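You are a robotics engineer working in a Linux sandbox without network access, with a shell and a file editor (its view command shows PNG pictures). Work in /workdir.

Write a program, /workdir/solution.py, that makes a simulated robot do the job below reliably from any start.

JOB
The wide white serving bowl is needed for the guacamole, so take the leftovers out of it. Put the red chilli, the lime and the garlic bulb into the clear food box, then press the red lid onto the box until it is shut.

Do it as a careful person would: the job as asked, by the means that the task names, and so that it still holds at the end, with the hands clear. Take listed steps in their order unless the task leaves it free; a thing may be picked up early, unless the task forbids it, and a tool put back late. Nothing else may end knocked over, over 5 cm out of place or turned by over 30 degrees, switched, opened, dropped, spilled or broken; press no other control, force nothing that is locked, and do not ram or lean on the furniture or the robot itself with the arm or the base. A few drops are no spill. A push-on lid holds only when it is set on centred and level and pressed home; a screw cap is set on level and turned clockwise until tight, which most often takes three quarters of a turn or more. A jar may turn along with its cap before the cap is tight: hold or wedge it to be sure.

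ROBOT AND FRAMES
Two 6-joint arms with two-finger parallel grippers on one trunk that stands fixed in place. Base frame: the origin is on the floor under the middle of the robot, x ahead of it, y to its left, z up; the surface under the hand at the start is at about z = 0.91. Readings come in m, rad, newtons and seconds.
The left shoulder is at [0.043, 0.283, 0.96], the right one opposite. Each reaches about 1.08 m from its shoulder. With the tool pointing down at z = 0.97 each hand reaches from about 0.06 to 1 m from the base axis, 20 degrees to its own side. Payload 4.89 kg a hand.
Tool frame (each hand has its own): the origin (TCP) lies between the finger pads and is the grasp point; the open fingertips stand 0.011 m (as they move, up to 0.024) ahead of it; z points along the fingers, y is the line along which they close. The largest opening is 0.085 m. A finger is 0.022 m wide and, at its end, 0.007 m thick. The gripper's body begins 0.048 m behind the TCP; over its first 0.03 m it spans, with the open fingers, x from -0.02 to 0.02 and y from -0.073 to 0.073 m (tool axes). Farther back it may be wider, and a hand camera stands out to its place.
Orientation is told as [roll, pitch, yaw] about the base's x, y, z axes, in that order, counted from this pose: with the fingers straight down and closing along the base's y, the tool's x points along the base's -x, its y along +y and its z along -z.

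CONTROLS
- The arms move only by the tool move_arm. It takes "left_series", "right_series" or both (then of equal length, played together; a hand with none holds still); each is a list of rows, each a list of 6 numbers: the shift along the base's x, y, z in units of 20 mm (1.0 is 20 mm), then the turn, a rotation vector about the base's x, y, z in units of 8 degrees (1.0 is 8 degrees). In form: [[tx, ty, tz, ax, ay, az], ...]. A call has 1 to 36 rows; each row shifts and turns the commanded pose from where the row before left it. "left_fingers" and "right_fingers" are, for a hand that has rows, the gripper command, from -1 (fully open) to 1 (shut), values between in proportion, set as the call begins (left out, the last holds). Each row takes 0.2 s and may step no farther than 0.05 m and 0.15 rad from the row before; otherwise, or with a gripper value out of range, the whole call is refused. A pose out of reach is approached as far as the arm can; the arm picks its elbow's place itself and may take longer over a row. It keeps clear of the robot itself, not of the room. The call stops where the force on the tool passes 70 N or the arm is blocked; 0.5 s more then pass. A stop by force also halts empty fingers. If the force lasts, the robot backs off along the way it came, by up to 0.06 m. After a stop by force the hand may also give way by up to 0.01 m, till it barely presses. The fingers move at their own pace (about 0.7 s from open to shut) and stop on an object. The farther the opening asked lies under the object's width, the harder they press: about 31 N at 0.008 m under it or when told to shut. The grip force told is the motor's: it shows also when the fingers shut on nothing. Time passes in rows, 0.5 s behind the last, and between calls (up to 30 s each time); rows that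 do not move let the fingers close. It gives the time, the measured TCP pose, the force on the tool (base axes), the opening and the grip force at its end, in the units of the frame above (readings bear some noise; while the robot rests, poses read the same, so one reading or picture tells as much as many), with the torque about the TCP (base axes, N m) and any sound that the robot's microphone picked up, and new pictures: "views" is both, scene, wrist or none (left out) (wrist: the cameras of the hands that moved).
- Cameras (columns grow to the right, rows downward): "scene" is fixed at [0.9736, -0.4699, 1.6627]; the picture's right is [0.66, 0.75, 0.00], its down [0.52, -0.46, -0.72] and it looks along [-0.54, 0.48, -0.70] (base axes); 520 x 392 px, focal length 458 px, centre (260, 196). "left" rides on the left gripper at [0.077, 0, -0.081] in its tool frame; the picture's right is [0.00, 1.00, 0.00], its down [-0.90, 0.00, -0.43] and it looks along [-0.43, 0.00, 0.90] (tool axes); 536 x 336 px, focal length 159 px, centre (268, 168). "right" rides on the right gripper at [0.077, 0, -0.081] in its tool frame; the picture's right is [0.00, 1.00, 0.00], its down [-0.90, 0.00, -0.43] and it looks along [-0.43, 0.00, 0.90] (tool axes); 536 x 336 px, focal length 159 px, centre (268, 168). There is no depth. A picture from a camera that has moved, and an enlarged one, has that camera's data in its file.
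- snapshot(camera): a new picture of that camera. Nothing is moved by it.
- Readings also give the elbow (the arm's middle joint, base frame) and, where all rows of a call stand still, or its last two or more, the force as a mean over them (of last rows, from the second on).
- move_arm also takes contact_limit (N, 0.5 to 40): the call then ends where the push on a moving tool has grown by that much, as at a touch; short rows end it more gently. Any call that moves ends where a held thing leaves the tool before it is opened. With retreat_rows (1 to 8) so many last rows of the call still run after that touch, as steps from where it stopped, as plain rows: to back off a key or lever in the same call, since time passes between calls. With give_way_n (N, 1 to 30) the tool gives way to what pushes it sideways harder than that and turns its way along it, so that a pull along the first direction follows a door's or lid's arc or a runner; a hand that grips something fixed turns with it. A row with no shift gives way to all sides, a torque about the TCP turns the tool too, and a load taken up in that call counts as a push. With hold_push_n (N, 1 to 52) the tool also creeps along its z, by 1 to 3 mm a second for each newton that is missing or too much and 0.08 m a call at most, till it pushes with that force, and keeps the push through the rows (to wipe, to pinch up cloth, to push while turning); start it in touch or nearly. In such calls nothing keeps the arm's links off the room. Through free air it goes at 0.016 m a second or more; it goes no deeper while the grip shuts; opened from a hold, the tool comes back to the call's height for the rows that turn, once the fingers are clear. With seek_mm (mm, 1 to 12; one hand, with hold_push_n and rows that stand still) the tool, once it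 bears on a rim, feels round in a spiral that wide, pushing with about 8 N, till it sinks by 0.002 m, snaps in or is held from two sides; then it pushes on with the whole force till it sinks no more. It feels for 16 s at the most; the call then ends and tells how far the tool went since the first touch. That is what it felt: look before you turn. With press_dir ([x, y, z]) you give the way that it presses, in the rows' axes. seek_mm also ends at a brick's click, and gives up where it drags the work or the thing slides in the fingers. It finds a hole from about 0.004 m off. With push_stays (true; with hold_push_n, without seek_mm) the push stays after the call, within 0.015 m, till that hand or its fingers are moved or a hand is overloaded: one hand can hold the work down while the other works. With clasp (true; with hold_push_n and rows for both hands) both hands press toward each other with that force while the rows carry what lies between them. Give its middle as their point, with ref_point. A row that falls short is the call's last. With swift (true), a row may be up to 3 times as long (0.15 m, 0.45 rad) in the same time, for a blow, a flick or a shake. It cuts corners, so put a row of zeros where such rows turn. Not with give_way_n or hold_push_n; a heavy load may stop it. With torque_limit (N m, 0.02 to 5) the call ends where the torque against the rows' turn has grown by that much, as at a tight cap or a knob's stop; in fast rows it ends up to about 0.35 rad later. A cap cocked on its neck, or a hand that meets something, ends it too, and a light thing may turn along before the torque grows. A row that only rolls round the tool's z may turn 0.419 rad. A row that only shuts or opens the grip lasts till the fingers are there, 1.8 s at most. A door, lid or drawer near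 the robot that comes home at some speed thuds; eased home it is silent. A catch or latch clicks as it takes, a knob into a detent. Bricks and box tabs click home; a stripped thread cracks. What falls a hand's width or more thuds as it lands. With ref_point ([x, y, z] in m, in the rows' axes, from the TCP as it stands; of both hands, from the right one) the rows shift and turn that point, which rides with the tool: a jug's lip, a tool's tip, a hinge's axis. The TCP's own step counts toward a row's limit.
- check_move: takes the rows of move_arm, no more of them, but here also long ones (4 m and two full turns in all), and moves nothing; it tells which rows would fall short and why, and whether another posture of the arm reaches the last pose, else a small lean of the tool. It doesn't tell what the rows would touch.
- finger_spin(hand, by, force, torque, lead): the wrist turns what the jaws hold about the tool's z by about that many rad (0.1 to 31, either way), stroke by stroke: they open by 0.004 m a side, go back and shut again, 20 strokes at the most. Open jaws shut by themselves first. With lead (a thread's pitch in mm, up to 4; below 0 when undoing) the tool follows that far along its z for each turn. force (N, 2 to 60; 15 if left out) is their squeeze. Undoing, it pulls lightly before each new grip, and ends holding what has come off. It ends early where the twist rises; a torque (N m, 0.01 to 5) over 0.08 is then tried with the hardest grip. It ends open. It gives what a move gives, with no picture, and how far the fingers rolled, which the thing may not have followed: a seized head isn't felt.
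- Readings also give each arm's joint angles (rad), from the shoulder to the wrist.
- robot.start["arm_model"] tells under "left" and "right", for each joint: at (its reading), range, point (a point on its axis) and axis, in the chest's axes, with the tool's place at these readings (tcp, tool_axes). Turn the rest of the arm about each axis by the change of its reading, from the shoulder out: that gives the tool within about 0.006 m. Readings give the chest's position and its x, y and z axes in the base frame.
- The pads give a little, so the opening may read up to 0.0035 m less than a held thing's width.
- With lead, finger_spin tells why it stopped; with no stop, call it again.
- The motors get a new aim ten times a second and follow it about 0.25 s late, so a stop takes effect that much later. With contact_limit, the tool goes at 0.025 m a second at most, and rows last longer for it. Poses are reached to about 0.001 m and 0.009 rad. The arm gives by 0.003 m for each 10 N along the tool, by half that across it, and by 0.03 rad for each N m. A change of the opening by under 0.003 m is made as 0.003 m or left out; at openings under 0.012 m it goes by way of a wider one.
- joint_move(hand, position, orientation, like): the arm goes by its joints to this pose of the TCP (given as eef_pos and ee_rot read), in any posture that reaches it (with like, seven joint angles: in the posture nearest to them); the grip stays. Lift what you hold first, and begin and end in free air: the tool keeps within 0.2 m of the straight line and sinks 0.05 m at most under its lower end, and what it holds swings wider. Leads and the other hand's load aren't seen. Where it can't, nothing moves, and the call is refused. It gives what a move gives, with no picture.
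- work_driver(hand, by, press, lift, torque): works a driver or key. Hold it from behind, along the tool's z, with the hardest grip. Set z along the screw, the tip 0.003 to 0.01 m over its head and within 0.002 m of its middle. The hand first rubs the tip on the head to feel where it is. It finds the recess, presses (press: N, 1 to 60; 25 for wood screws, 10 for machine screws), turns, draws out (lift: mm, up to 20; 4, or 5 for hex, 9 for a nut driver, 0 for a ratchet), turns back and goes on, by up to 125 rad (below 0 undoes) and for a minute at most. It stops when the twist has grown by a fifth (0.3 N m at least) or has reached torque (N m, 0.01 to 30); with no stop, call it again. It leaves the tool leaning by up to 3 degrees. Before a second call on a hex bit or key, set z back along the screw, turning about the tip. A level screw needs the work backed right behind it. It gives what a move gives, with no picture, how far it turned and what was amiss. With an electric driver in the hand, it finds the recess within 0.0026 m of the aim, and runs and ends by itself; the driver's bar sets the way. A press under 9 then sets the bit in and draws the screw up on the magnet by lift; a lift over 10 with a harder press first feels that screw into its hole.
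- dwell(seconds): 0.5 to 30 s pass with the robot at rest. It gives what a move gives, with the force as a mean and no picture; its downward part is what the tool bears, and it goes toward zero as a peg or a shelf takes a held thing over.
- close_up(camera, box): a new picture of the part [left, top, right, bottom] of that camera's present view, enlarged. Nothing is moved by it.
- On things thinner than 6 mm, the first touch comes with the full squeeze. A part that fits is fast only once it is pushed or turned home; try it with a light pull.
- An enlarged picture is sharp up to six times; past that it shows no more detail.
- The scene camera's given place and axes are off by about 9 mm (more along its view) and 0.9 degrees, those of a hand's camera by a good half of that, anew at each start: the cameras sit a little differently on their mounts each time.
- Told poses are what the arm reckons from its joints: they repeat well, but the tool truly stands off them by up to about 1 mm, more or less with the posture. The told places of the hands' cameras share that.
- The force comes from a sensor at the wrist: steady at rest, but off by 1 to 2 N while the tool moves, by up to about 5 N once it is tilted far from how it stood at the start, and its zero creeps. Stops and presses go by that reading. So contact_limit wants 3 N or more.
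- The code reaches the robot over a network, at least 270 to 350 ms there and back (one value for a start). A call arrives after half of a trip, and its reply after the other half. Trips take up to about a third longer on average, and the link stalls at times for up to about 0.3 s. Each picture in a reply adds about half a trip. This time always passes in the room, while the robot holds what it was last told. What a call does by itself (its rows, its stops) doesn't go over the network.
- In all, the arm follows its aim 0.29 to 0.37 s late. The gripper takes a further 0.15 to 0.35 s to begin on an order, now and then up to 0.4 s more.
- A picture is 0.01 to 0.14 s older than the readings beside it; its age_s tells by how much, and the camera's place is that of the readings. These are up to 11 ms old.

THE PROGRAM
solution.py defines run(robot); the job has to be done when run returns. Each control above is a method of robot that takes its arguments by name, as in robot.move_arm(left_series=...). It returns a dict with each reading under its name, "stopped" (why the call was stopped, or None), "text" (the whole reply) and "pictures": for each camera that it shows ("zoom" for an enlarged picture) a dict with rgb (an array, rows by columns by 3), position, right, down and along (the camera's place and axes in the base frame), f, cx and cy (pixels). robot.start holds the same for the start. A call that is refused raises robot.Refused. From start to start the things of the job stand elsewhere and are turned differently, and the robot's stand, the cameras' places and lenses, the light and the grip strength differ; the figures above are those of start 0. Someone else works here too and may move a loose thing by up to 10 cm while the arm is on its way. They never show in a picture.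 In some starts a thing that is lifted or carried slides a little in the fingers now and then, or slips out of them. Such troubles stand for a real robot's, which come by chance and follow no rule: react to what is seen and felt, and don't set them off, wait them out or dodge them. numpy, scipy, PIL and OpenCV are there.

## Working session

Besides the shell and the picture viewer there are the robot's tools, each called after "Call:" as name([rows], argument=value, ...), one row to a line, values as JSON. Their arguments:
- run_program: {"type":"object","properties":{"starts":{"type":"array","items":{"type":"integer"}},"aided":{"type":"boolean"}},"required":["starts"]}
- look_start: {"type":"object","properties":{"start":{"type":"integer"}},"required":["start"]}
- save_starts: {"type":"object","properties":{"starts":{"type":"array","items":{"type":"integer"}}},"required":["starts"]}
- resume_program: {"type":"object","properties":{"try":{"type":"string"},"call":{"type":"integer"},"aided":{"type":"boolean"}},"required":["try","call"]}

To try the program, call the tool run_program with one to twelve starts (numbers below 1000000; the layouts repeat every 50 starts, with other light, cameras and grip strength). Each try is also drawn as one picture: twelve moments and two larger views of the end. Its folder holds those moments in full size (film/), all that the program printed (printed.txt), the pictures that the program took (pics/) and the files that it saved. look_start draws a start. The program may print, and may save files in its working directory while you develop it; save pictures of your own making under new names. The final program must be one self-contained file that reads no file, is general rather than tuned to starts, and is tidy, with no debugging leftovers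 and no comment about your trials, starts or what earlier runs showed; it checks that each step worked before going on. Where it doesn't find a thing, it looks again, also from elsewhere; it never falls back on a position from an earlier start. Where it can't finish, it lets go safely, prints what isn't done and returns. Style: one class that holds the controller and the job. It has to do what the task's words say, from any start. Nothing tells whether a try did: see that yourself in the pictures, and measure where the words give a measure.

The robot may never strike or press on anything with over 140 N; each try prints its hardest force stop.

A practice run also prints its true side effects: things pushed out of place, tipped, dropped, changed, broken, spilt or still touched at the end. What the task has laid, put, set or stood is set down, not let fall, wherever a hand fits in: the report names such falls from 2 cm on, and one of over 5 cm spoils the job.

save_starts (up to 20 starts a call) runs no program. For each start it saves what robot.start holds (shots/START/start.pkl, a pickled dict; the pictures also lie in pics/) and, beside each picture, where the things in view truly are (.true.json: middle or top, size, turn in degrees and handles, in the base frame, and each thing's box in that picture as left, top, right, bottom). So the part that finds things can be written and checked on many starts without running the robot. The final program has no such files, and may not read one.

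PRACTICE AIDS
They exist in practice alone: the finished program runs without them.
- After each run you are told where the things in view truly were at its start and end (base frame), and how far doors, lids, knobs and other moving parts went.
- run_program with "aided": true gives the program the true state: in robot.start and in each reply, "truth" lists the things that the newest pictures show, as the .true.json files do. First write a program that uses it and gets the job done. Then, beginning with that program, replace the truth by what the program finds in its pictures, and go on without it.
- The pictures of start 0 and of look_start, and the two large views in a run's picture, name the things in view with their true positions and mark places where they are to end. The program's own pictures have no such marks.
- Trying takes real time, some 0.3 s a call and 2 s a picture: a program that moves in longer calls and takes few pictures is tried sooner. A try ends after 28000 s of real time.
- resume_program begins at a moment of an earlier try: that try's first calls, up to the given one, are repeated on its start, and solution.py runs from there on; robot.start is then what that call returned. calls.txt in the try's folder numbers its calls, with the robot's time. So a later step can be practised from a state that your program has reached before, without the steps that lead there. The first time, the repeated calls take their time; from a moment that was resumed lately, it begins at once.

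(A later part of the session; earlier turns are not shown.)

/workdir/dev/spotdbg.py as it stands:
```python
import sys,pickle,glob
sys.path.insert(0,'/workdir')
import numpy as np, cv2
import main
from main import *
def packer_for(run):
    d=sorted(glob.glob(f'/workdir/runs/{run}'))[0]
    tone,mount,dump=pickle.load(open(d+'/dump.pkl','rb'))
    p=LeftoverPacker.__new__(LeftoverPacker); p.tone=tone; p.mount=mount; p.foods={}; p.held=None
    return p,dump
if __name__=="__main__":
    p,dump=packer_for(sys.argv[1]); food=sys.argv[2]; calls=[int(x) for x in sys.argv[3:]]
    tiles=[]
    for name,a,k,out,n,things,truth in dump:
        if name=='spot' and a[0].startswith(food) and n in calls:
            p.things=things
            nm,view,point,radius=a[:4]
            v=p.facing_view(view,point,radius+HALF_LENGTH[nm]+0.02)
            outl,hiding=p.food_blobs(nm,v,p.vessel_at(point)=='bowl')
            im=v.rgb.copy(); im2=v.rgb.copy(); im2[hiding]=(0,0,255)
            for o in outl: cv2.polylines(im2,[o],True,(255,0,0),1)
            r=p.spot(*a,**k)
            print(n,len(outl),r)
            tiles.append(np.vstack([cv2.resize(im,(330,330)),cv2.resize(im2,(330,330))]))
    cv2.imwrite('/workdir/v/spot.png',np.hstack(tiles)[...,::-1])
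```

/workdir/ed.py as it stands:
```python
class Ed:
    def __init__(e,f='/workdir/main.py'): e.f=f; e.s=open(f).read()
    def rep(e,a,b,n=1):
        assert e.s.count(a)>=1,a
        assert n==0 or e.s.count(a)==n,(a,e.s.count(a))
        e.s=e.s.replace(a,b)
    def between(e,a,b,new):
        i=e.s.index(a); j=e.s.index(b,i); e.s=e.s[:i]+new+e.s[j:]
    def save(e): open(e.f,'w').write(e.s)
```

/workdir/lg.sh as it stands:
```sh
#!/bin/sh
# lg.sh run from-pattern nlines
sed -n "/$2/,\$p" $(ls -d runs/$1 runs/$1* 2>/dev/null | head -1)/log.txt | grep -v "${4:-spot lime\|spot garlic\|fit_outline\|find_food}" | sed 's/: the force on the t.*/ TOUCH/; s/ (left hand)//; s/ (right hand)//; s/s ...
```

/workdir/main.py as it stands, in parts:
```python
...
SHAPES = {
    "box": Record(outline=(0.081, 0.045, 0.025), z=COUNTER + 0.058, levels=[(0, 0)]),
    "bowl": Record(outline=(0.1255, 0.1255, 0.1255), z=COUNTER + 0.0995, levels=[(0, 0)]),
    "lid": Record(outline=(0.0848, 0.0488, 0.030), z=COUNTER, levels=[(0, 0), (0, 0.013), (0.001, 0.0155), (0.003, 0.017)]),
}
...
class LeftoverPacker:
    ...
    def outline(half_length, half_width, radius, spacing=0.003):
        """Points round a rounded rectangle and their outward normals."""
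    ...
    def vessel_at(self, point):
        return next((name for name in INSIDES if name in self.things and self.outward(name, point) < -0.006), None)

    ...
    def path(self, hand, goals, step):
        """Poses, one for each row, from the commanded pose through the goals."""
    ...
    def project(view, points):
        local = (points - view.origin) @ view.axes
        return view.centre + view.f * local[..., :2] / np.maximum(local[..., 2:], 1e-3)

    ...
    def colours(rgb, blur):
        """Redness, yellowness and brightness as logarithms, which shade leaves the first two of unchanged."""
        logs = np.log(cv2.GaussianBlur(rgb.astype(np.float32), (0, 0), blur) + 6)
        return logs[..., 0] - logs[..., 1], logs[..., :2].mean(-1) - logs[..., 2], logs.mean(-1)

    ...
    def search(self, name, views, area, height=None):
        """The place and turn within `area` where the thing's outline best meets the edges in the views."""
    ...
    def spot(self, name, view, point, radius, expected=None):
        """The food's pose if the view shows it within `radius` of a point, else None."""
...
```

```bash
cd /workdir && ls shots | head -3; ls shots | wc -l; ls shots/$(ls shots | head -1) shots/$(ls shots | head -1)/pics; cat > /tmp/s.py <<'E'
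import sys; sys.path.insert(0,'/workdir/dev')
from spotdbg import *
import os,json
from PIL import Image
for d in sorted(glob.glob('/workdir/runs/06[1-8]*'))[::2]:
    if not os.path.exists(d+'/dump.pkl'): continue
    p,dump=packer_for(os.path.basename(d))
    # first fit_outline calls hold all look-around views
    item=[x for x in dump if x[0]=='fit_outline' and x[1][0]=='bowl' and len(x[1][1])>2]
    lid=[x for x in dump if x[0]=='fit_outline' and x[1][0]=='lid' and len(x[1][1])>2]
    if not item or not lid: continue
    out=[]
    for cam in ('left','right'):
        vals=[];reds=[]
        for v in item[0][1][1]:
            if v.camera!=cam: continue
            red,yellow,bright=p.colours(v.rgb,1.0)
            for res,acc,layer,rad,z in ((item[0][3],vals,yellow-p.tone[cam].yellow,0.11,0.0),(lid[0][3],reds,red-p.tone[cam].red,0.025,0.013)):
                pts=res.position+np.array([(rad*np.cos(a),rad*np.sin(a),z-0.02*(rad>0.1)) for a in np.linspace(0,6.28,60)])
                px=p.project(v,pts); ok=(px>5).all(1)&(px<[530,200]).all(1)
                acc+=list(layer[px[ok,1].astype(int),px[ok,0].astype(int)])
        out+= [p.tone[cam].yellow,p.tone[cam].red,np.median(vals) if vals else np.nan,np.median(reds) if reds else np.nan]
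    print(os.path.basename(d),np.round(out[:4],2),np.round(out[4:],2))
E
python3 /tmp/s.py
```

```text
0
1
10
50
shots/0:
pics
start.pkl

shots/0/pics:
000_left.json
000_left.png
000_left.true.json
000_right.json
000_right.png
000_right.true.json
000_scene.json
000_scene.png
000_scene.true.json
061_start0 [ 0.56  0.18 -0.4   0.77] [ 0.43  0.15 -0.17  0.46]
061_start15 [ 0.56  0.18 -0.41  0.83] [ 0.42  0.15 -0.21  0.79]
061_start19 [ 0.57  0.17 -0.4   0.62] [ 0.46  0.14 -0.22  0.63]
061_start21 [ 0.57  0.16 -0.42  0.7 ] [ 0.44  0.12 -0.1   0.78]
061_start23 [ 0.56  0.16 -0.4    nan] [ 0.43  0.16 -0.19  0.67]
061_start25 [ 0.62  0.22 -0.42   nan] [0.46 0.14  nan 0.55]
062_start27 [ 0.59  0.17 -0.4   0.68] [ 0.46  0.14 -0.19  0.7 ]
062_start29 [ 0.56  0.14 -0.41  0.58] [ 0.49  0.19 -0.19  0.73]
062_start31 [ 0.56  0.16 -0.41  0.75] [0.49 0.19  nan 0.76]
062_start33 [ 0.61  0.18 -0.4   0.82] [ 0.43  0.14 -0.15  0.81]
062_start35 [ 0.62  0.15 -0.4   0.78] [0.47 0.15  nan 0.7 ]
062_start37 [ 0.58  0.17 -0.41   nan] [ 0.49  0.19 -0.25  0.56]
063_start30 [ 0.57  0.16 -0.4   0.7 ] [ 0.48  0.16 -0.15  0.46]
064_start102 [ 0.58  0.18 -0.39  0.72] [ 0.44  0.15 -0.15  0.54]
064_start139 [ 0.58  0.17 -0.39  0.7 ] [ 0.46  0.16 -0.22  0.51]
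064_start142 [ 0.61  0.2  -0.39  0.71] [ 0.44  0.13 -0.13  0.61]
064_start144 [ 0.56  0.16 -0.4   0.73] [ 0.43  0.15 -0.15  0.57]
064_start146 [ 0.59  0.18 -0.4   0.81] [ 0.43  0.15 -0.25  0.79]
064_start148 [ 0.61  0.19 -0.4    nan] [ 0.45  0.15 -0.15  0.43]
065_start106 [ 0.59  0.19 -0.42  0.69] [0.48 0.16  nan 0.36]
065_start108 [ 0.59  0.16 -0.41  0.71] [ 0.47  0.12 -0.23  0.47]
065_start111 [ 0.6   0.19 -0.4   0.63] [0.37 0.06  nan 0.68]
066_start106 [ 0.59  0.19 -0.42  0.69] [0.48 0.16  nan 0.36]
066_start114 [ 0.59  0.21 -0.4   0.65] [ 0.47  0.17 -0.2   0.7 ]
066_start116 [ 0.64  0.21 -0.4   0.72] [ 0.44  0.14 -0.23  0.75]
067_start106 [ 0.59  0.19 -0.42  0.69] [0.48 0.16  nan 0.36]
067_start118 [ 0.6   0.19 -0.39  0.79] [ 0.45  0.16 -0.18  0.57]
067_start120 [ 0.54  0.14 -0.4   0.78] [ 0.43  0.15 -0.18  0.56]
068_start106 [ 0.59  0.19 -0.42  0.69] [0.48 0.16  nan 0.36]
068_start119 [ 0.57  0.17 -0.4    nan] [ 0.48  0.16 -0.18  0.6 ]
068_start123 [ 0.58  0.19 -0.4   0.61] [ 0.44  0.15 -0.21  0.69]
```

```bash
cd /workdir && python3 - <<'E'
from ed import Ed
e=Ed()
e.rep('np.median(yellow[inside]) < -0.15]','np.median(yellow[inside]) < -0.07]')
e.save()
E
cat > dev/gre.py <<'E'
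import sys; sys.path.insert(0,'/workdir/dev')
from spotdbg import *
import os
from multiprocessing import Pool
FOOD=sys.argv[1]
def one(run):
    try: p,dump=packer_for(run)
    except Exception as e: return []
    rows=[]
    for item in dump:
        if len(item)!=7: return []
        name,a,k,out,n,things,truth=item
        if name=='spot' and a[0].startswith(FOOD) and a[0] in truth:
            p.things=things
            r=p.spot(*a,**k); t=np.array(truth[a[0]][0],float)
            d=lambda f: None if f is None else round(float(np.linalg.norm((f.centre-t)[:2])),3)
            rows.append((run,n,a[1].camera,str(p.vessel_at(a[2])),a[3],d(out),d(r)))
    return rows
runs=sorted(os.path.basename(d) for d in glob.glob('/workdir/runs/06*') if os.path.exists(d+'/dump.pkl'))
with Pool(2) as P: R=sum(P.map(one,runs),[])
print(len(R))
for r in R:
    if (r[5] is None)!=(r[6] is None) or (r[6] or 0)>0.02: print(r)
E
OMP_NUM_THREADS=1 timeout 570 python3 dev/gre.py garlic
```

```text
1345
('060_start19', 30, 'left', 'bowl', 0.085, 0.023, 0.022)
('060_start19', 32, 'left', 'bowl', 0.012, 0.024, 0.024)
('060_start21', 133, 'right', 'None', 0.03, None, 0.005)
('062_start29', 15, 'left', 'bowl', 0.012, None, 0.02)
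('062_start29', 20, 'left', 'bowl', 0.012, None, 0.023)
('068_start124', 148, 'right', 'None', 0.04, None, 0.006)
('068_start124', 155, 'right', 'None', 0.13, None, 0.005)
('068_start124', 186, 'right', 'None', 0.04, None, 0.006)
('068_start124', 193, 'right', 'None', 0.13, None, 0.001)
```

```bash
cd /workdir && ./lg.sh 068_start122 "> take_lid.*#214" 40 "spot \|TRUE chilli\|TRUE lime\|TRUE garlic\|sure=False"; echo; ./lg.sh 068_start123 "> lay_lid.*#186" 110 "spot \|TRUE chilli\|TRUE lime\|TRUE garlic\|sure=False\|rough"
```

```text
> take_lid ({cost=2.0581 hand=right side=1 grip={position=[0.0, 0.0432, 0.0374] axes=R(h=180.0,z=[0.0, 0.0, -1.0])} end=0}) #214
#215 t=507.2 r rows=12 [0.5605, -0.1153, 0.995] [-0.715, 0.0, 1.672] w=0.0239/0.0 F=[0.7, -1.3, 0.0]   E=[1.0, -0.1, 1.0]
= rough_lid  -> {position=[0.6616, -0.1045, 0.944] axes=R(h=-85.5,z=[-0.64, -0.05, 0.76]) error=0.0007}
= fit_outline lid -> {position=[0.6616, -0.1053, 0.9425] axes=R(h=94.2,z=[-0.66, -0.04, 0.75]) share=0.8014 sure=True}
= fit_outline lid -> {position=[0.6616, -0.1053, 0.9425] axes=R(h=-85.8,z=[-0.66, -0.04, 0.75]) share=0.7945 sure=True}
#217 t=509.4 r rows=1 [0.5751, -0.1105, 0.9763] [-0.722, 0.014, 1.642] w=0.0239/0.0 F=[0.4, -0.3, -0.1]   E=[0.0, 0.6, 0.2]
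#218 t=512.0 r rows=8 [0.5993, -0.1086, 0.9477] [-0.722, 0.014, 1.644] w=0.0239/0.0 F=[0.9, -0.7, -0.2]   E=[-0.1, 0.6, -0.7]
TRUE lid ([0.657, -0.105, 0.948], -84.0, 41)
#219 t=515.2 r rows=9 [0.6049, -0.1096, 0.9412] [-0.722, 0.014, 1.644] w=0.0239/0.5 F=[0.4, 0.1, 0.1] row 9 TOUCH
TRUE lid ([0.656, -0.105, 0.949], -84.0, 41)
#220 t=517.0 r rows=1 [0.6048, -0.1095, 0.9421] [-0.724, 0.016, 1.644] w=0.0121/39.9 F=[1.6, -0.4, 2.2]   E=[-0.1, 0.1, 0.9]
= take_lid  -> True
> lay_lid (0) #220
TRUE lid ([0.728, -0.086, 0.976], -100.0, 8)
#221 t=520.5 r rows=13 [0.7102, -0.0487, 1.0227] [-0.004, 0.004, 1.202] w=0.0/32.0 F=[-0.7, -0.2, 0.2] row 13: the held thing le  E=[-16.1, -7.6, -0.7]
= lay_lid  -> None
#222 t=522.3 r rows=4 [0.7708, -0.0108, 1.0843] [-0.002, 0.004, 1.202] w=0.0/31.9 F=[0.2, -0.9, 1.1]   E=[-0.3, 0.5, -0.2]
= rough_lid  -> {position=[0.7335, -0.1117, 1.0245] axes=R(h=-99.9,z=[0.79, -0.32, 0.52]) error=0.0004}
= fit_outline lid -> {position=[0.734, -0.1074, 1.0115] axes=R(h=-97.1,z=[0.8, -0.28, 0.53]) share=0.7980 sure=True}
= off_seat  -> (0.0644,0.0907)
> let_go () #223
= let_go  -> None
#224 t=527.4 r rows=16 [0.4194, -0.56, 1.1894] [-0.003, 0.004, 0.003] w=0.0/32.3 F=[0.3, -0.4, 0.0]   E=[-0.3, -0.5, -0.4]

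> lay_lid (0) #186
TRUE lid ([0.618, -0.148, 0.918], -114.0, 0)
#187 t=404.7 r rows=10 [0.5769, -0.1086, 1.0231] [-0.003, 0.0, 0.842] w=0.0/34.2 F=[0.4, -0.5, 0.1] row 6: the held thing lee  E=[76.9, -57.4, -0.7]
= lay_lid  -> None
#188 t=406.6 r rows=4 [0.6471, -0.0953, 1.085] [-0.002, 0.002, 0.842] w=0.0/34.2 F=[-0.1, -0.3, -0.2]   E=[-0.1, -0.4, 0.2]
= fit_outline lid -> {position=[0.6198, -0.1473, 0.91] axes=R(h=66.6,z=[0.0, 0.0, 1.0]) share=1.0000 sure=True}
= off_seat  -> (0.1772,-0.0610)
= plan_pinch  -> {cost=1.3661 hand=right side=-1 grip={position=[0.0, -0.0432, 0.0374] axes=R(h=180.0,z=[0.0, 0.0, -1.0])} end=0}
> take_lid ({cost=1.3661 hand=right side=-1 grip={position=[0.0, -0.0432, 0.0374] axes=R(h=180.0,z=[0.0, 0.0, -1.0])} end=0}) #189
#190 t=410.0 r rows=5 [0.6596, -0.1646, 1.0177] [0.002, 0.0, 1.159] w=0.0241/0.0 F=[0.1, -0.4, 0.3]   E=[0.2, 0.3, 0.1]
= fit_outline lid -> {position=[0.6194, -0.1474, 0.91] axes=R(h=66.5,z=[0.0, 0.0, 1.0]) share=0.9739 sure=True}
#192 t=411.8 r rows=1 [0.659, -0.1652, 0.9927] [0.0, 0.0, 1.159] w=0.0241/0.0 F=[0.0, -0.4, 0.4]   E=[-0.2, -0.5, 0.0]
#193 t=414.4 r rows=8 [0.6589, -0.1647, 0.956] [0.0, 0.0, 1.159] w=0.0241/0.1 F=[0.1, -0.1, 0.2]   E=[-0.1, 0.5, 0.3]
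#194 t=417.6 r rows=11 [0.6589, -0.1649, 0.9469] [0.0, 0.0, 1.159] w=0.0241/0.0 F=[0.7, 0.3, 1.0] row 11: the force on thet  E=[0.0, -0.2, 2.9]
TRUE lid ([0.62, -0.148, 0.918], -114.0, 0)
#195 t=419.2 r rows=1 [0.6588, -0.1648, 0.9474] [0.0, 0.0, 1.159] w=0.0119/43.3 F=[0.2, 0.7, 1.2]   E=[-0.1, 0.1, 0.5]
= take_lid  -> True
> lay_lid (0) #195
TRUE lid ([0.502, -0.055, 0.994], -144.0, 0)
#196 t=422.5 r rows=11 [0.5277, -0.0896, 1.0231] [0.002, 0.002, 0.632] w=0.0119/43.3 F=[0.0, -0.1, -0.2]   E=[-0.2, 0.1, -0.8]
TRUE lid ([0.502, -0.055, 0.995], -144.0, 0)
#198 t=425.0 r rows=3 [0.5279, -0.0897, 1.0233] [0.002, 0.002, 0.632] w=0.0119/42.5 F=[0.0, -0.2, -0.5]   E=[0.2, -0.1, 0.2]
TRUE lid ([0.505, -0.037, 0.994], -144.0, 0)
#200 t=427.5 r rows=3 [0.5301, -0.0708, 1.0232] [0.002, 0.002, 0.632] w=0.0119/42.3 F=[0.6, -0.7, -0.6]   E=[0.0, 0.5, -0.1]
#202 t=430.0 r rows=3 [0.5302, -0.0709, 1.0232] [0.002, 0.002, 0.632] w=0.0119/42.5 F=[0.6, -0.4, -0.5]   E=[0.1, -0.1, 0.0]
> let_go () #203
TRUE lid ([0.586, -0.099, 0.949], -129.0, 42)
#204 t=433.6 r rows=10 [0.6412, -0.1465, 1.0234] [0.002, -0.002, 1.161] w=0.0/34.7 F=[-0.6, 0.1, -0.2] row 9: the held thing lee  E=[-17.8, 18.0, 0.2]
= let_go  -> None
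#205 t=436.0 r rows=7 [0.5221, -0.0291, 1.0668] [0.002, 0.0, 1.161] w=0.0/34.5 F=[0.4, -0.2, -0.2]   E=[-0.1, -0.2, -0.2]
= fit_outline box -> {position=[0.4994, -0.081, 0.968] axes=R(h=35.9,z=[0.0, 0.0, 1.0]) share=0.8542 sure=True}
= lay_lid  -> None
#207 t=438.6 r rows=5 [0.6243, -0.0773, 1.0848] [0.002, 0.0, 1.161] w=0.0/34.8 F=[-0.1, -0.4, 0.3]   E=[0.1, -0.1, -0.1]
= fit_outline lid -> {position=[0.5829, -0.0951, 0.9424] axes=R(h=-128.9,z=[0.53, -0.42, 0.73]) share=0.9608 sure=True}
= off_seat  -> (0.1045,-0.0046)
= plan_pinch  -> {cost=1.5558 hand=right side=1 grip={position=[0.0, 0.0432, 0.0374] axes=R(h=180.0,z=[0.0, 0.0, -1.0])} end=0}
> take_lid ({cost=1.5558 hand=right side=1 grip={position=[0.0, 0.0432, 0.0374] axes=R(h=180.0,z=[0.0, 0.0, -1.0])} end=0}) #208
#209 t=443.1 r rows=10 [0.6142, -0.1211, 1.0504] [0.745, 0.004, 0.89] w=0.0241/0.0 F=[-0.2, -0.2, 1.4]   E=[-0.8, -0.0, 0.0]
= fit_outline lid -> {position=[0.5825, -0.0944, 0.9426] axes=R(h=51.3,z=[0.54, -0.42, 0.73]) share=0.9934 sure=True}
#211 t=445.1 r rows=1 [0.6011, -0.1092, 1.0321] [0.754, 0.003, 0.897] w=0.0241/0.1 F=[0.1, 0.0, 0.6]   E=[-0.1, 0.5, 0.0]
#212 t=447.8 r rows=8 [0.5815, -0.0937, 1.0049] [0.752, 0.004, 0.897] w=0.0241/0.1 F=[0.5, -0.7, 1.3]   E=[0.2, -0.1, -0.1]
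TRUE food box ([0.497, -0.081, 0.94], -144.0, 0)
TRUE lid ([0.585, -0.098, 0.949], -129.0, 42)
#213 t=450.6 r rows=9 [0.5766, -0.0888, 0.9986] [0.752, 0.004, 0.897] w=0.0241/0.0 F=[1.2, -1.4, 3.1]   E=[0.5, 0.7, 1.0]
TRUE food box ([0.496, -0.081, 0.94], -143.0, 0)
TRUE lid ([0.585, -0.098, 0.948], -128.0, 41)
#214 t=452.3 r rows=1 [0.5766, -0.0889, 0.9981] [0.75, 0.002, 0.899] w=0.0119/42.8 F=[-0.4, -0.2, 3.1]   E=[0.0, -0.1, -0.5]
= take_lid  -> True
> lay_lid (0) #214
TRUE lid ([0.568, -0.093, 0.956], -133.0, 58)
#215 t=454.3 r rows=11 [0.5637, -0.0796, 1.0344] [0.437, 0.002, 0.892] w=0.0/34.7 F=[0.4, 0.2, 0.6] row 5: the held thing lee  E=[64.0, -28.9, 10.8]
= lay_lid  -> None
#216 t=456.5 r rows=6 [0.6183, -0.0496, 1.0814] [-0.002, 0.002, 0.888] w=0.0/33.6 F=[-0.3, -0.4, 0.1]   E=[0.7, 0.4, 0.2]
= fit_outline lid -> {position=[0.5641, -0.0877, 0.9515] axes=R(h=-132.7,z=[0.63, -0.58, 0.52]) share=0.9630 sure=True}
= off_seat  -> (0.0877,0.0108)
= plan_pinch  -> {cost=1.4340 hand=right side=1 grip={position=[0.0, 0.0432, 0.0374] axes=R(h=180.0,z=[0.0, 0.0, -1.0])} end=0}
> take_lid ({cost=1.4340 hand=right side=1 grip={position=[0.0, 0.0432, 0.0374] axes=R(h=180.0,z=[0.0, 0.0, -1.0])} end=0}) #217
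#218 t=461.1 r rows=10 [0.6162, -0.1349, 1.0446] [1.031, 0.005, 0.824] w=0.0241/0.1 F=[-0.2, -0.3, 1.6]   E=[-0.1, -0.7, 0.5]
= fit_outline lid -> {position=[0.5651, -0.0875, 0.9525] axes=R(h=48.0,z=[0.65, -0.59, 0.48]) share=0.9630 sure=True}
#220 t=463.1 r rows=1 [0.6041, -0.122, 1.0304] [1.067, 0.003, 0.834] w=0.0241/0.0 F=[-0.6, -0.3, 0.9]   E=[0.3, 0.2, -0.4]
#221 t=465.7 r rows=8 [0.5798, -0.1004, 1.0128] [1.067, 0.002, 0.834] w=0.0241/0.1 F=[-0.1, -0.6, 1.7]   E=[-0.2, -0.1, 0.3]
#222 t=468.6 r rows=9 [0.5737, -0.094, 1.0076] [1.067, 0.002, 0.834] w=0.0241/0.0 F=[-0.3, -0.2, 2.1]   E=[0.4, 0.5, -0.4]
TRUE lid ([0.576, -0.097, 0.951], -132.0, 47)
#223 t=470.2 r rows=1 [0.5737, -0.094, 1.0076] [1.067, 0.002, 0.834] w=0.0/34.1 F=[-0.4, -0.3, 2.2]   E=[0.0, 0.0, 0.0]
#224 t=472.1 r rows=1 [0.5737, -0.094, 1.0076] [1.067, 0.002, 0.834] w=0.0241/0.0 F=[-0.3, -0.4, 1.9]   E=[0.0, 0.0, 0.0]
#225 t=473.9 r rows=4 [0.599, -0.1175, 1.0276] [1.067, 0.003, 0.834] w=0.0241/0.0 F=[-0.6, 0.1, 1.4]   E=[-0.7, -0.0, 0.7]
= take_lid  -> False
#226 t=476.9 r rows=10 [0.6044, -0.0453, 1.0597] [0.0, -0.003, 0.836] w=0.0241/0.2 F=[0.1, -1.1, -0.2]   E=[0.7, -0.4, -0.1]
= fit_outline lid -> {position=[0.5731, -0.0924, 0.9453] axes=R(h=48.4,z=[0.55, -0.49, 0.68]) share=0.9640 sure=True}
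= off_seat  -> (0.0937,0.0004)
= plan_pinch  -> {cost=1.8446 hand=right side=-1 grip={position=[0.0, -0.0432, 0.0374] axes=R(h=180.0,z=[0.0, 0.0, -1.0])} end=0}
> take_lid ({cost=1.8446 hand=right side=-1 grip={position=[0.0, -0.0432, 0.0374] axes=R(h=180.0,z=[0.0, 0.0, -1.0])} end=0}) #227
#228 t=480.6 r rows=9 [0.6543, -0.1638, 0.9857] [0.827, 0.004, 0.845] w=0.0241/0.0 F=[0.3, -0.2, 0.6]   E=[-0.0, 0.4, -0.3]
= fit_outline lid -> {position=[0.5724, -0.0915, 0.9458] axes=R(h=48.7,z=[0.56, -0.49, 0.67]) share=0.8790 sure=True}
#230 t=482.7 r rows=1 [0.6399, -0.1503, 0.9682] [0.836, 0.002, 0.853] w=0.0241/0.1 F=[0.0, -0.5, 1.0]   E=[-0.3, 0.2, -0.4]
#231 t=485.3 r rows=8 [0.6196, -0.1319, 0.9439] [0.836, 0.003, 0.852] w=0.0241/0.0 F=[0.5, -0.5, 1.4]   E=[0.4, 0.3, 0.5]
#232 t=488.2 r rows=9 [0.6148, -0.1288, 0.9394] [0.836, 0.003, 0.852] w=0.0241/0.0 F=[0.5, -0.3, 1.4] row 9 TOUCH
TRUE lid ([0.576, -0.097, 0.952], -132.0, 47)
#233 t=490.0 r rows=1 [0.615, -0.129, 0.9396] [0.838, 0.003, 0.852] w=0.0119/42.6 F=[1.0, -0.7, 1.6]   E=[0.2, -0.2, 0.2]
= take_lid  -> True
> lay_lid (0) #233
TRUE lid ([0.502, -0.056, 0.993], -144.0, 1)
#234 t=493.5 r rows=12 [0.5281, -0.0897, 1.0229] [-0.002, -0.001, 0.627] w=0.0119/43.0 F=[-0.4, -0.2, -0.4]   E=[-0.0, 0.2, -0.7]
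TRUE lid ([0.502, -0.056, 0.994], -144.0, 1)
#236 t=496.0 r rows=3 [0.5282, -0.0897, 1.0231] [-0.002, -0.002, 0.628] w=0.0119/43.1 F=[-0.2, -0.6, -0.6]   E=[0.1, 0.0, 0.2]
TRUE lid ([0.504, -0.037, 0.994], -144.0, 1)
#238 t=498.5 r rows=3 [0.5302, -0.0707, 1.0231] [-0.002, 0.0, 0.628] w=0.0119/43.2 F=[-0.1, 0.1, -0.2]   E=[-0.2, 0.6, 0.0]
#240 t=501.0 r rows=3 [0.5303, -0.0708, 1.0231] [-0.002, -0.002, 0.628] w=0.0119/42.5 F=[-0.4, -0.3, -0.2]   E=[0.1, -0.1, 0.0]
> let_go () #241
TRUE food box ([0.508, -0.102, 0.94], -103.0, 0)
TRUE lid ([0.556, -0.091, 0.983], -113.0, 173)
#242 t=505.5 r rows=13 [0.6145, -0.1283, 0.9786] [0.843, 0.002, 0.852] w=0.0/34.6 F=[-0.3, -0.3, 0.9] row 13: the held thing le  E=[-0.5, 0.0, -0.0]
= let_go  -> None
TRUE lid ([0.578, -0.119, 0.951], -103.0, 133)
#243 t=508.3 r rows=9 [0.5366, -0.0375, 1.067] [0.005, -0.002, 0.853] w=0.0/34.2 F=[0.2, 0.0, -0.4]   E=[-0.1, 0.2, 0.4]
= fit_outline box -> {position=[0.5096, -0.1022, 0.968] axes=R(h=77.7,z=[0.0, 0.0, 1.0]) share=1.0000 sure=True}
= lay_lid  -> None
#245 t=510.9 r rows=4 [0.6087, -0.0474, 1.0845] [0.007, -0.002, 0.854] w=0.0/34.1 F=[-0.3, 0.0, 0.4]   E=[-0.4, 0.1, -0.5]
= fit_outline lid -> {position=[0.5728, -0.1223, 0.9588] axes=R(h=-103.3,z=[0.76, -0.2, 0.62]) share=0.7538 sure=True}
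= off_seat  -> (0.0808,0.0171)
= plan_pinch  -> {cost=1.5019 hand=right side=1 grip={position=[0.0, 0.0432, 0.0374] axes=R(h=180.0,z=[0.0, 0.0, -1.0])} end=0}
> take_lid ({cost=1.5019 hand=right side=1 grip={position=[0.0, 0.0432, 0.0374] axes=R(h=180.0,z=[0.0, 0.0, -1.0])} end=0}) #246
#247 t=516.0 r rows=13 [0.6274, -0.1374, 1.0589] [0.91, -0.03, 1.34] w=0.0241/0.1 F=[0.0, 0.2, 0.8]   E=[-0.2, -0.2, 0.3]
= fit_outline lid -> {position=[0.5719, -0.1173, 0.9449] axes=R(h=76.7,z=[0.76, -0.18, 0.62]) share=0.7203 sure=True}
= fit_outline lid -> {position=[0.5794, -0.1187, 0.953] axes=R(h=-103.2,z=[0.89, -0.21, 0.41]) share=0.7552 sure=True}
#249 t=518.4 r rows=2 [0.635, -0.1308, 1.0246] [1.155, 0.003, 1.342] w=0.0241/0.2 F=[0.2, 0.8, 1.0]   E=[0.4, 0.1, -1.2]
#250 t=521.0 r rows=8 [0.6028, -0.124, 1.0117] [1.157, 0.004, 1.34] w=0.0241/0.0 F=[-0.1, 0.3, 1.3]   E=[0.1, -0.1, 0.8]
#251 t=523.9 r rows=9 [0.5938, -0.1227, 1.0073] [1.155, 0.004, 1.34] w=0.0241/0.1 F=[0.3, 0.8, 1.5]   E=[-0.1, -0.8, -0.3]
#252 t=525.5 r rows=1 [0.5938, -0.1228, 1.0074] [1.155, 0.004, 1.34] w=0.0/34.6 F=[0.3, 0.7, 1.2]   E=[0.0, -0.1, 0.1]
#253 t=527.2 r rows=1 [0.5938, -0.1228, 1.0074] [1.155, 0.004, 1.34] w=0.0241/0.1 F=[0.4, 0.8, 1.3]   E=[0.0, 0.0, 0.0]
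```

```bash
cd /workdir && cat > /tmp/p.py <<'E'
import sys; sys.path.insert(0,'/workdir/dev')
from spotdbg import *
tiles=[]
for run,ns in (('068_start123',(197,201)),('068_start122',(223,))):
    p,dump=packer_for(run)
    for n0 in ns:
        items=[x for x in dump if x[0]=='fit_outline' and x[4]==n0]
        v=items[0][1][1][0]; im=v.rgb.copy()
        for x in items:
            print(run,n0,x[1][0],np.round(x[3].position,3),np.round(x[3].axes[:,2],2),round(x[3].share,2),x[3].sure)
        x=items[0] if n0!=223 else max(items,key=lambda x:x[3].share)
        pts=p.outline(*SHAPES[x[1][0]].outline)[0]@x[3].axes.T+x[3].position
        for q in p.project(v,pts): cv2.circle(im,tuple(int(c) for c in q),1,(0,255,255),-1)
        tiles.append(cv2.resize(im,(536,336)))
tiles.append(tiles[-1]*0)
cv2.imwrite('/workdir/v/spot.png',np.vstack([np.hstack(tiles[:2]),np.hstack(tiles[2:])])[...,::-1])
E
python3 /tmp/p.py
```

```text
068_start123 197 box [ 0.499 -0.081  0.968] [0. 0. 1.] 0.91 False
068_start123 197 box [ 0.499 -0.081  0.968] [0. 0. 1.] 0.91 False
068_start123 197 box [ 0.499 -0.081  0.968] [0. 0. 1.] 0.91 False
068_start123 197 box [ 0.585 -0.192  0.968] [0. 0. 1.] 0.02 False
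068_start123 201 box [ 0.499 -0.081  0.968] [0. 0. 1.] 0.78 False
068_start123 201 box [ 0.499 -0.081  0.968] [0. 0. 1.] 0.78 False
068_start123 201 box [ 0.499 -0.081  0.968] [0. 0. 1.] 0.78 False
068_start123 201 box [ 0.499 -0.081  0.968] [0. 0. 1.] 0.78 False
068_start122 223 lid [ 0.745 -0.063  0.91 ] [0. 0. 1.] 0.35 False
068_start122 223 lid [ 0.734 -0.068  0.971] [-0.  0.  1.] 0.25 False
068_start122 223 lid [ 0.734 -0.107  1.012] [ 0.8  -0.28  0.53] 0.8 True
```

View /workdir/v/spot.png

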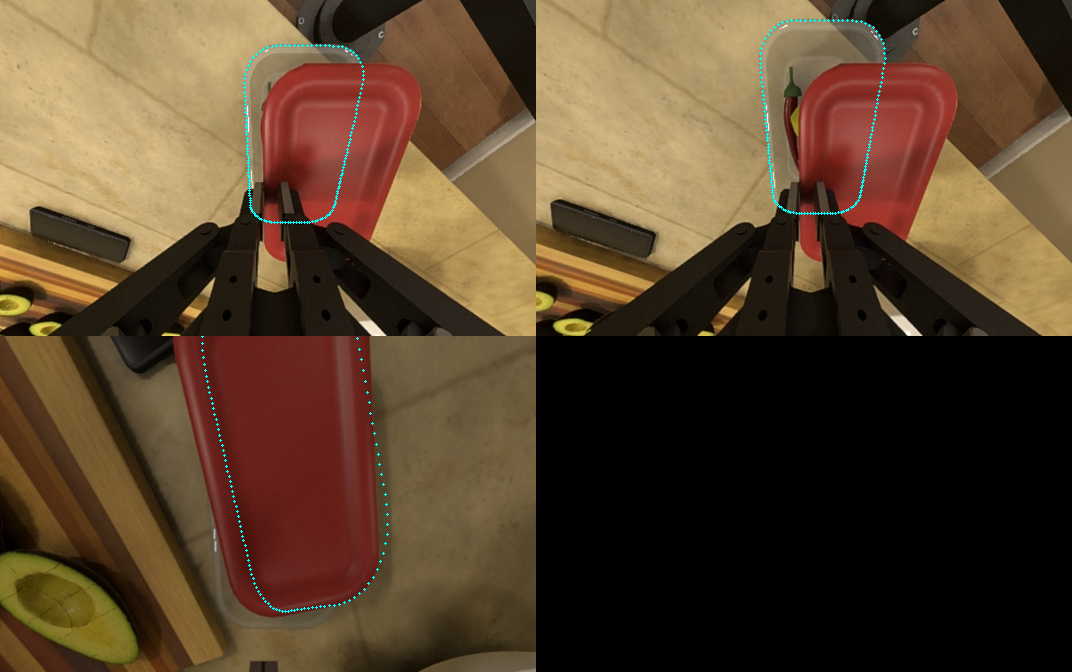

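```bash
cd /workdir && python3 - <<'E'
import glob,re,collections,os
starts=collections.OrderedDict(); c=collections.Counter(); out=collections.Counter()
for f in sorted(glob.glob('runs/*/log.txt')):
    L=open(f).read().splitlines(); cur=None; slips=[]
    stale=any('STALE' in l for l in L)
    for i,l in enumerate(L):
        m=re.match(r'> (pick|lay_lid|take_lid) \(([a-z ]*)',l)
        if m: cur=m[2] if m[1]=='pick' else 'lid'
        if 'held thing' in l and ('w=0.0/' in l or re.search(r'/0\.[0-4] ',l)):
            t=[x for x in L[max(0,i-6):i+8] if f'TRUE {cur} ' in x]
            pose=t[-1].split(cur)[1] if t else None
            slips.append((cur,pose))
    if any('lay_lid' in l for l in L):
        c['runs',stale]+=1
        for s in slips:
            c[s[0],stale]+=1
            if s[0]=='lid' and s[1]:
                z=float(s[1].split(',')[2].strip(' ]')); tilt=float(s[1].split(',')[-1].strip(' )'))
                k='flipped' if tilt>80 else 'flat' if z<0.921 else 'leaning' if tilt>20 else 'on box'
                out[k,stale]+=1
                if k=='flipped': print(f,stale,s)
            elif s[0]!='lid': print(f,stale,s)
print(c);print(out)
E
```

```text
runs/021_start13/log.txt False ('lime', ' ([0.493, 0.161, 1.069], -6.0, 0)')
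runs/021_start13/log.txt False ('garlic bulb', ' ([0.673, 0.283, 0.948], 160.0, 41)')
runs/021_start21/log.txt False ('garlic bulb', ' ([0.696, 0.131, 0.948], -25.0, 41)')
runs/021_start5/log.txt False ('chilli', ' ([0.682, 0.15, 0.926], -118.0, 89)')
runs/021_start5/log.txt False ('garlic bulb', ' ([0.768, -0.095, 0.943], 26.0, 16)')
runs/021_start9/log.txt False ('garlic bulb', ' ([0.649, 0.172, 0.95], -75.0, 32)')
runs/038_start1/log.txt False ('garlic bulb', ' ([0.723, 0.185, 0.948], 170.0, 41)')
runs/038_start13/log.txt False ('chilli', ' ([0.643, 0.246, 0.925], -100.0, 126)')
runs/038_start15/log.txt False ('chilli', ' ([0.685, 0.151, 1.03], -113.0, 14)')
runs/038_start40/log.txt False ('chilli', ' ([0.685, 0.2, 1.031], -114.0, 9)')
runs/056_start1/log.txt False ('chilli', ' ([0.687, 0.144, 0.926], -103.0, 145)')
runs/056_start1/log.txt False ('chilli', ' ([0.68, 0.146, 1.024], -90.0, 81)')
runs/056_start13/log.txt False ('garlic bulb', ' ([0.596, 0.234, 0.948], -41.0, 41)')
runs/056_start15/log.txt False ('garlic bulb', ' ([0.718, 0.127, 0.939], 90.0, 132)')
runs/060_start0/log.txt False ('garlic bulb', ' ([0.801, -0.079, 0.926], -71.0, 135)')
runs/060_start12/log.txt False ('garlic bulb', ' ([0.718, 0.209, 0.938], 144.0, 123)')
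runs/060_start16/log.txt False ('garlic bulb', ' ([0.632, 0.011, 0.936], 89.0, 7)')
runs/060_start16/log.txt False ('garlic bulb', ' ([0.6, -0.05, 0.941], 112.0, 14)')
runs/060_start19/log.txt False ('garlic bulb', ' ([0.66, 0.157, 0.944], 5.0, 98)')
runs/060_start19/log.txt False ('garlic bulb', ' ([0.674, 0.152, 0.944], 32.0, 95)')
runs/060_start21/log.txt False ('garlic bulb', ' ([0.78, -0.025, 0.936], 78.0, 0)')
runs/060_start21/log.txt False ('lid', ' ([0.808, -0.292, 0.924], -135.0, 176)')
runs/065_start114/log.txt True ('lid', ' ([0.321, -0.069, 0.903], 0.0, 89)')
runs/066_start114/log.txt True ('garlic bulb', ' ([0.724, 0.169, 0.948], 59.0, 41)')
runs/068_start123/log.txt True ('lid', ' ([0.578, -0.119, 0.951], -103.0, 133)')
runs/068_start123/log.txt True ('lid', ' ([0.59, -0.114, 0.949], -103.0, 138)')
Counter({('runs', False): 100, ('lid', False): 34, ('runs', True): 23, ('lid', True): 17, ('garlic bulb', False): 14, ('chilli', False): 6, ('lime', False): 1, ('garlic bulb', True): 1})
Counter({('flat', False): 16, ('leaning', False): 11, ('on box', False): 6, ('flat', True): 6, ('leaning', True): 5, ('flipped', True): 3, ('on box', True): 3, ('flipped', False): 1})
```

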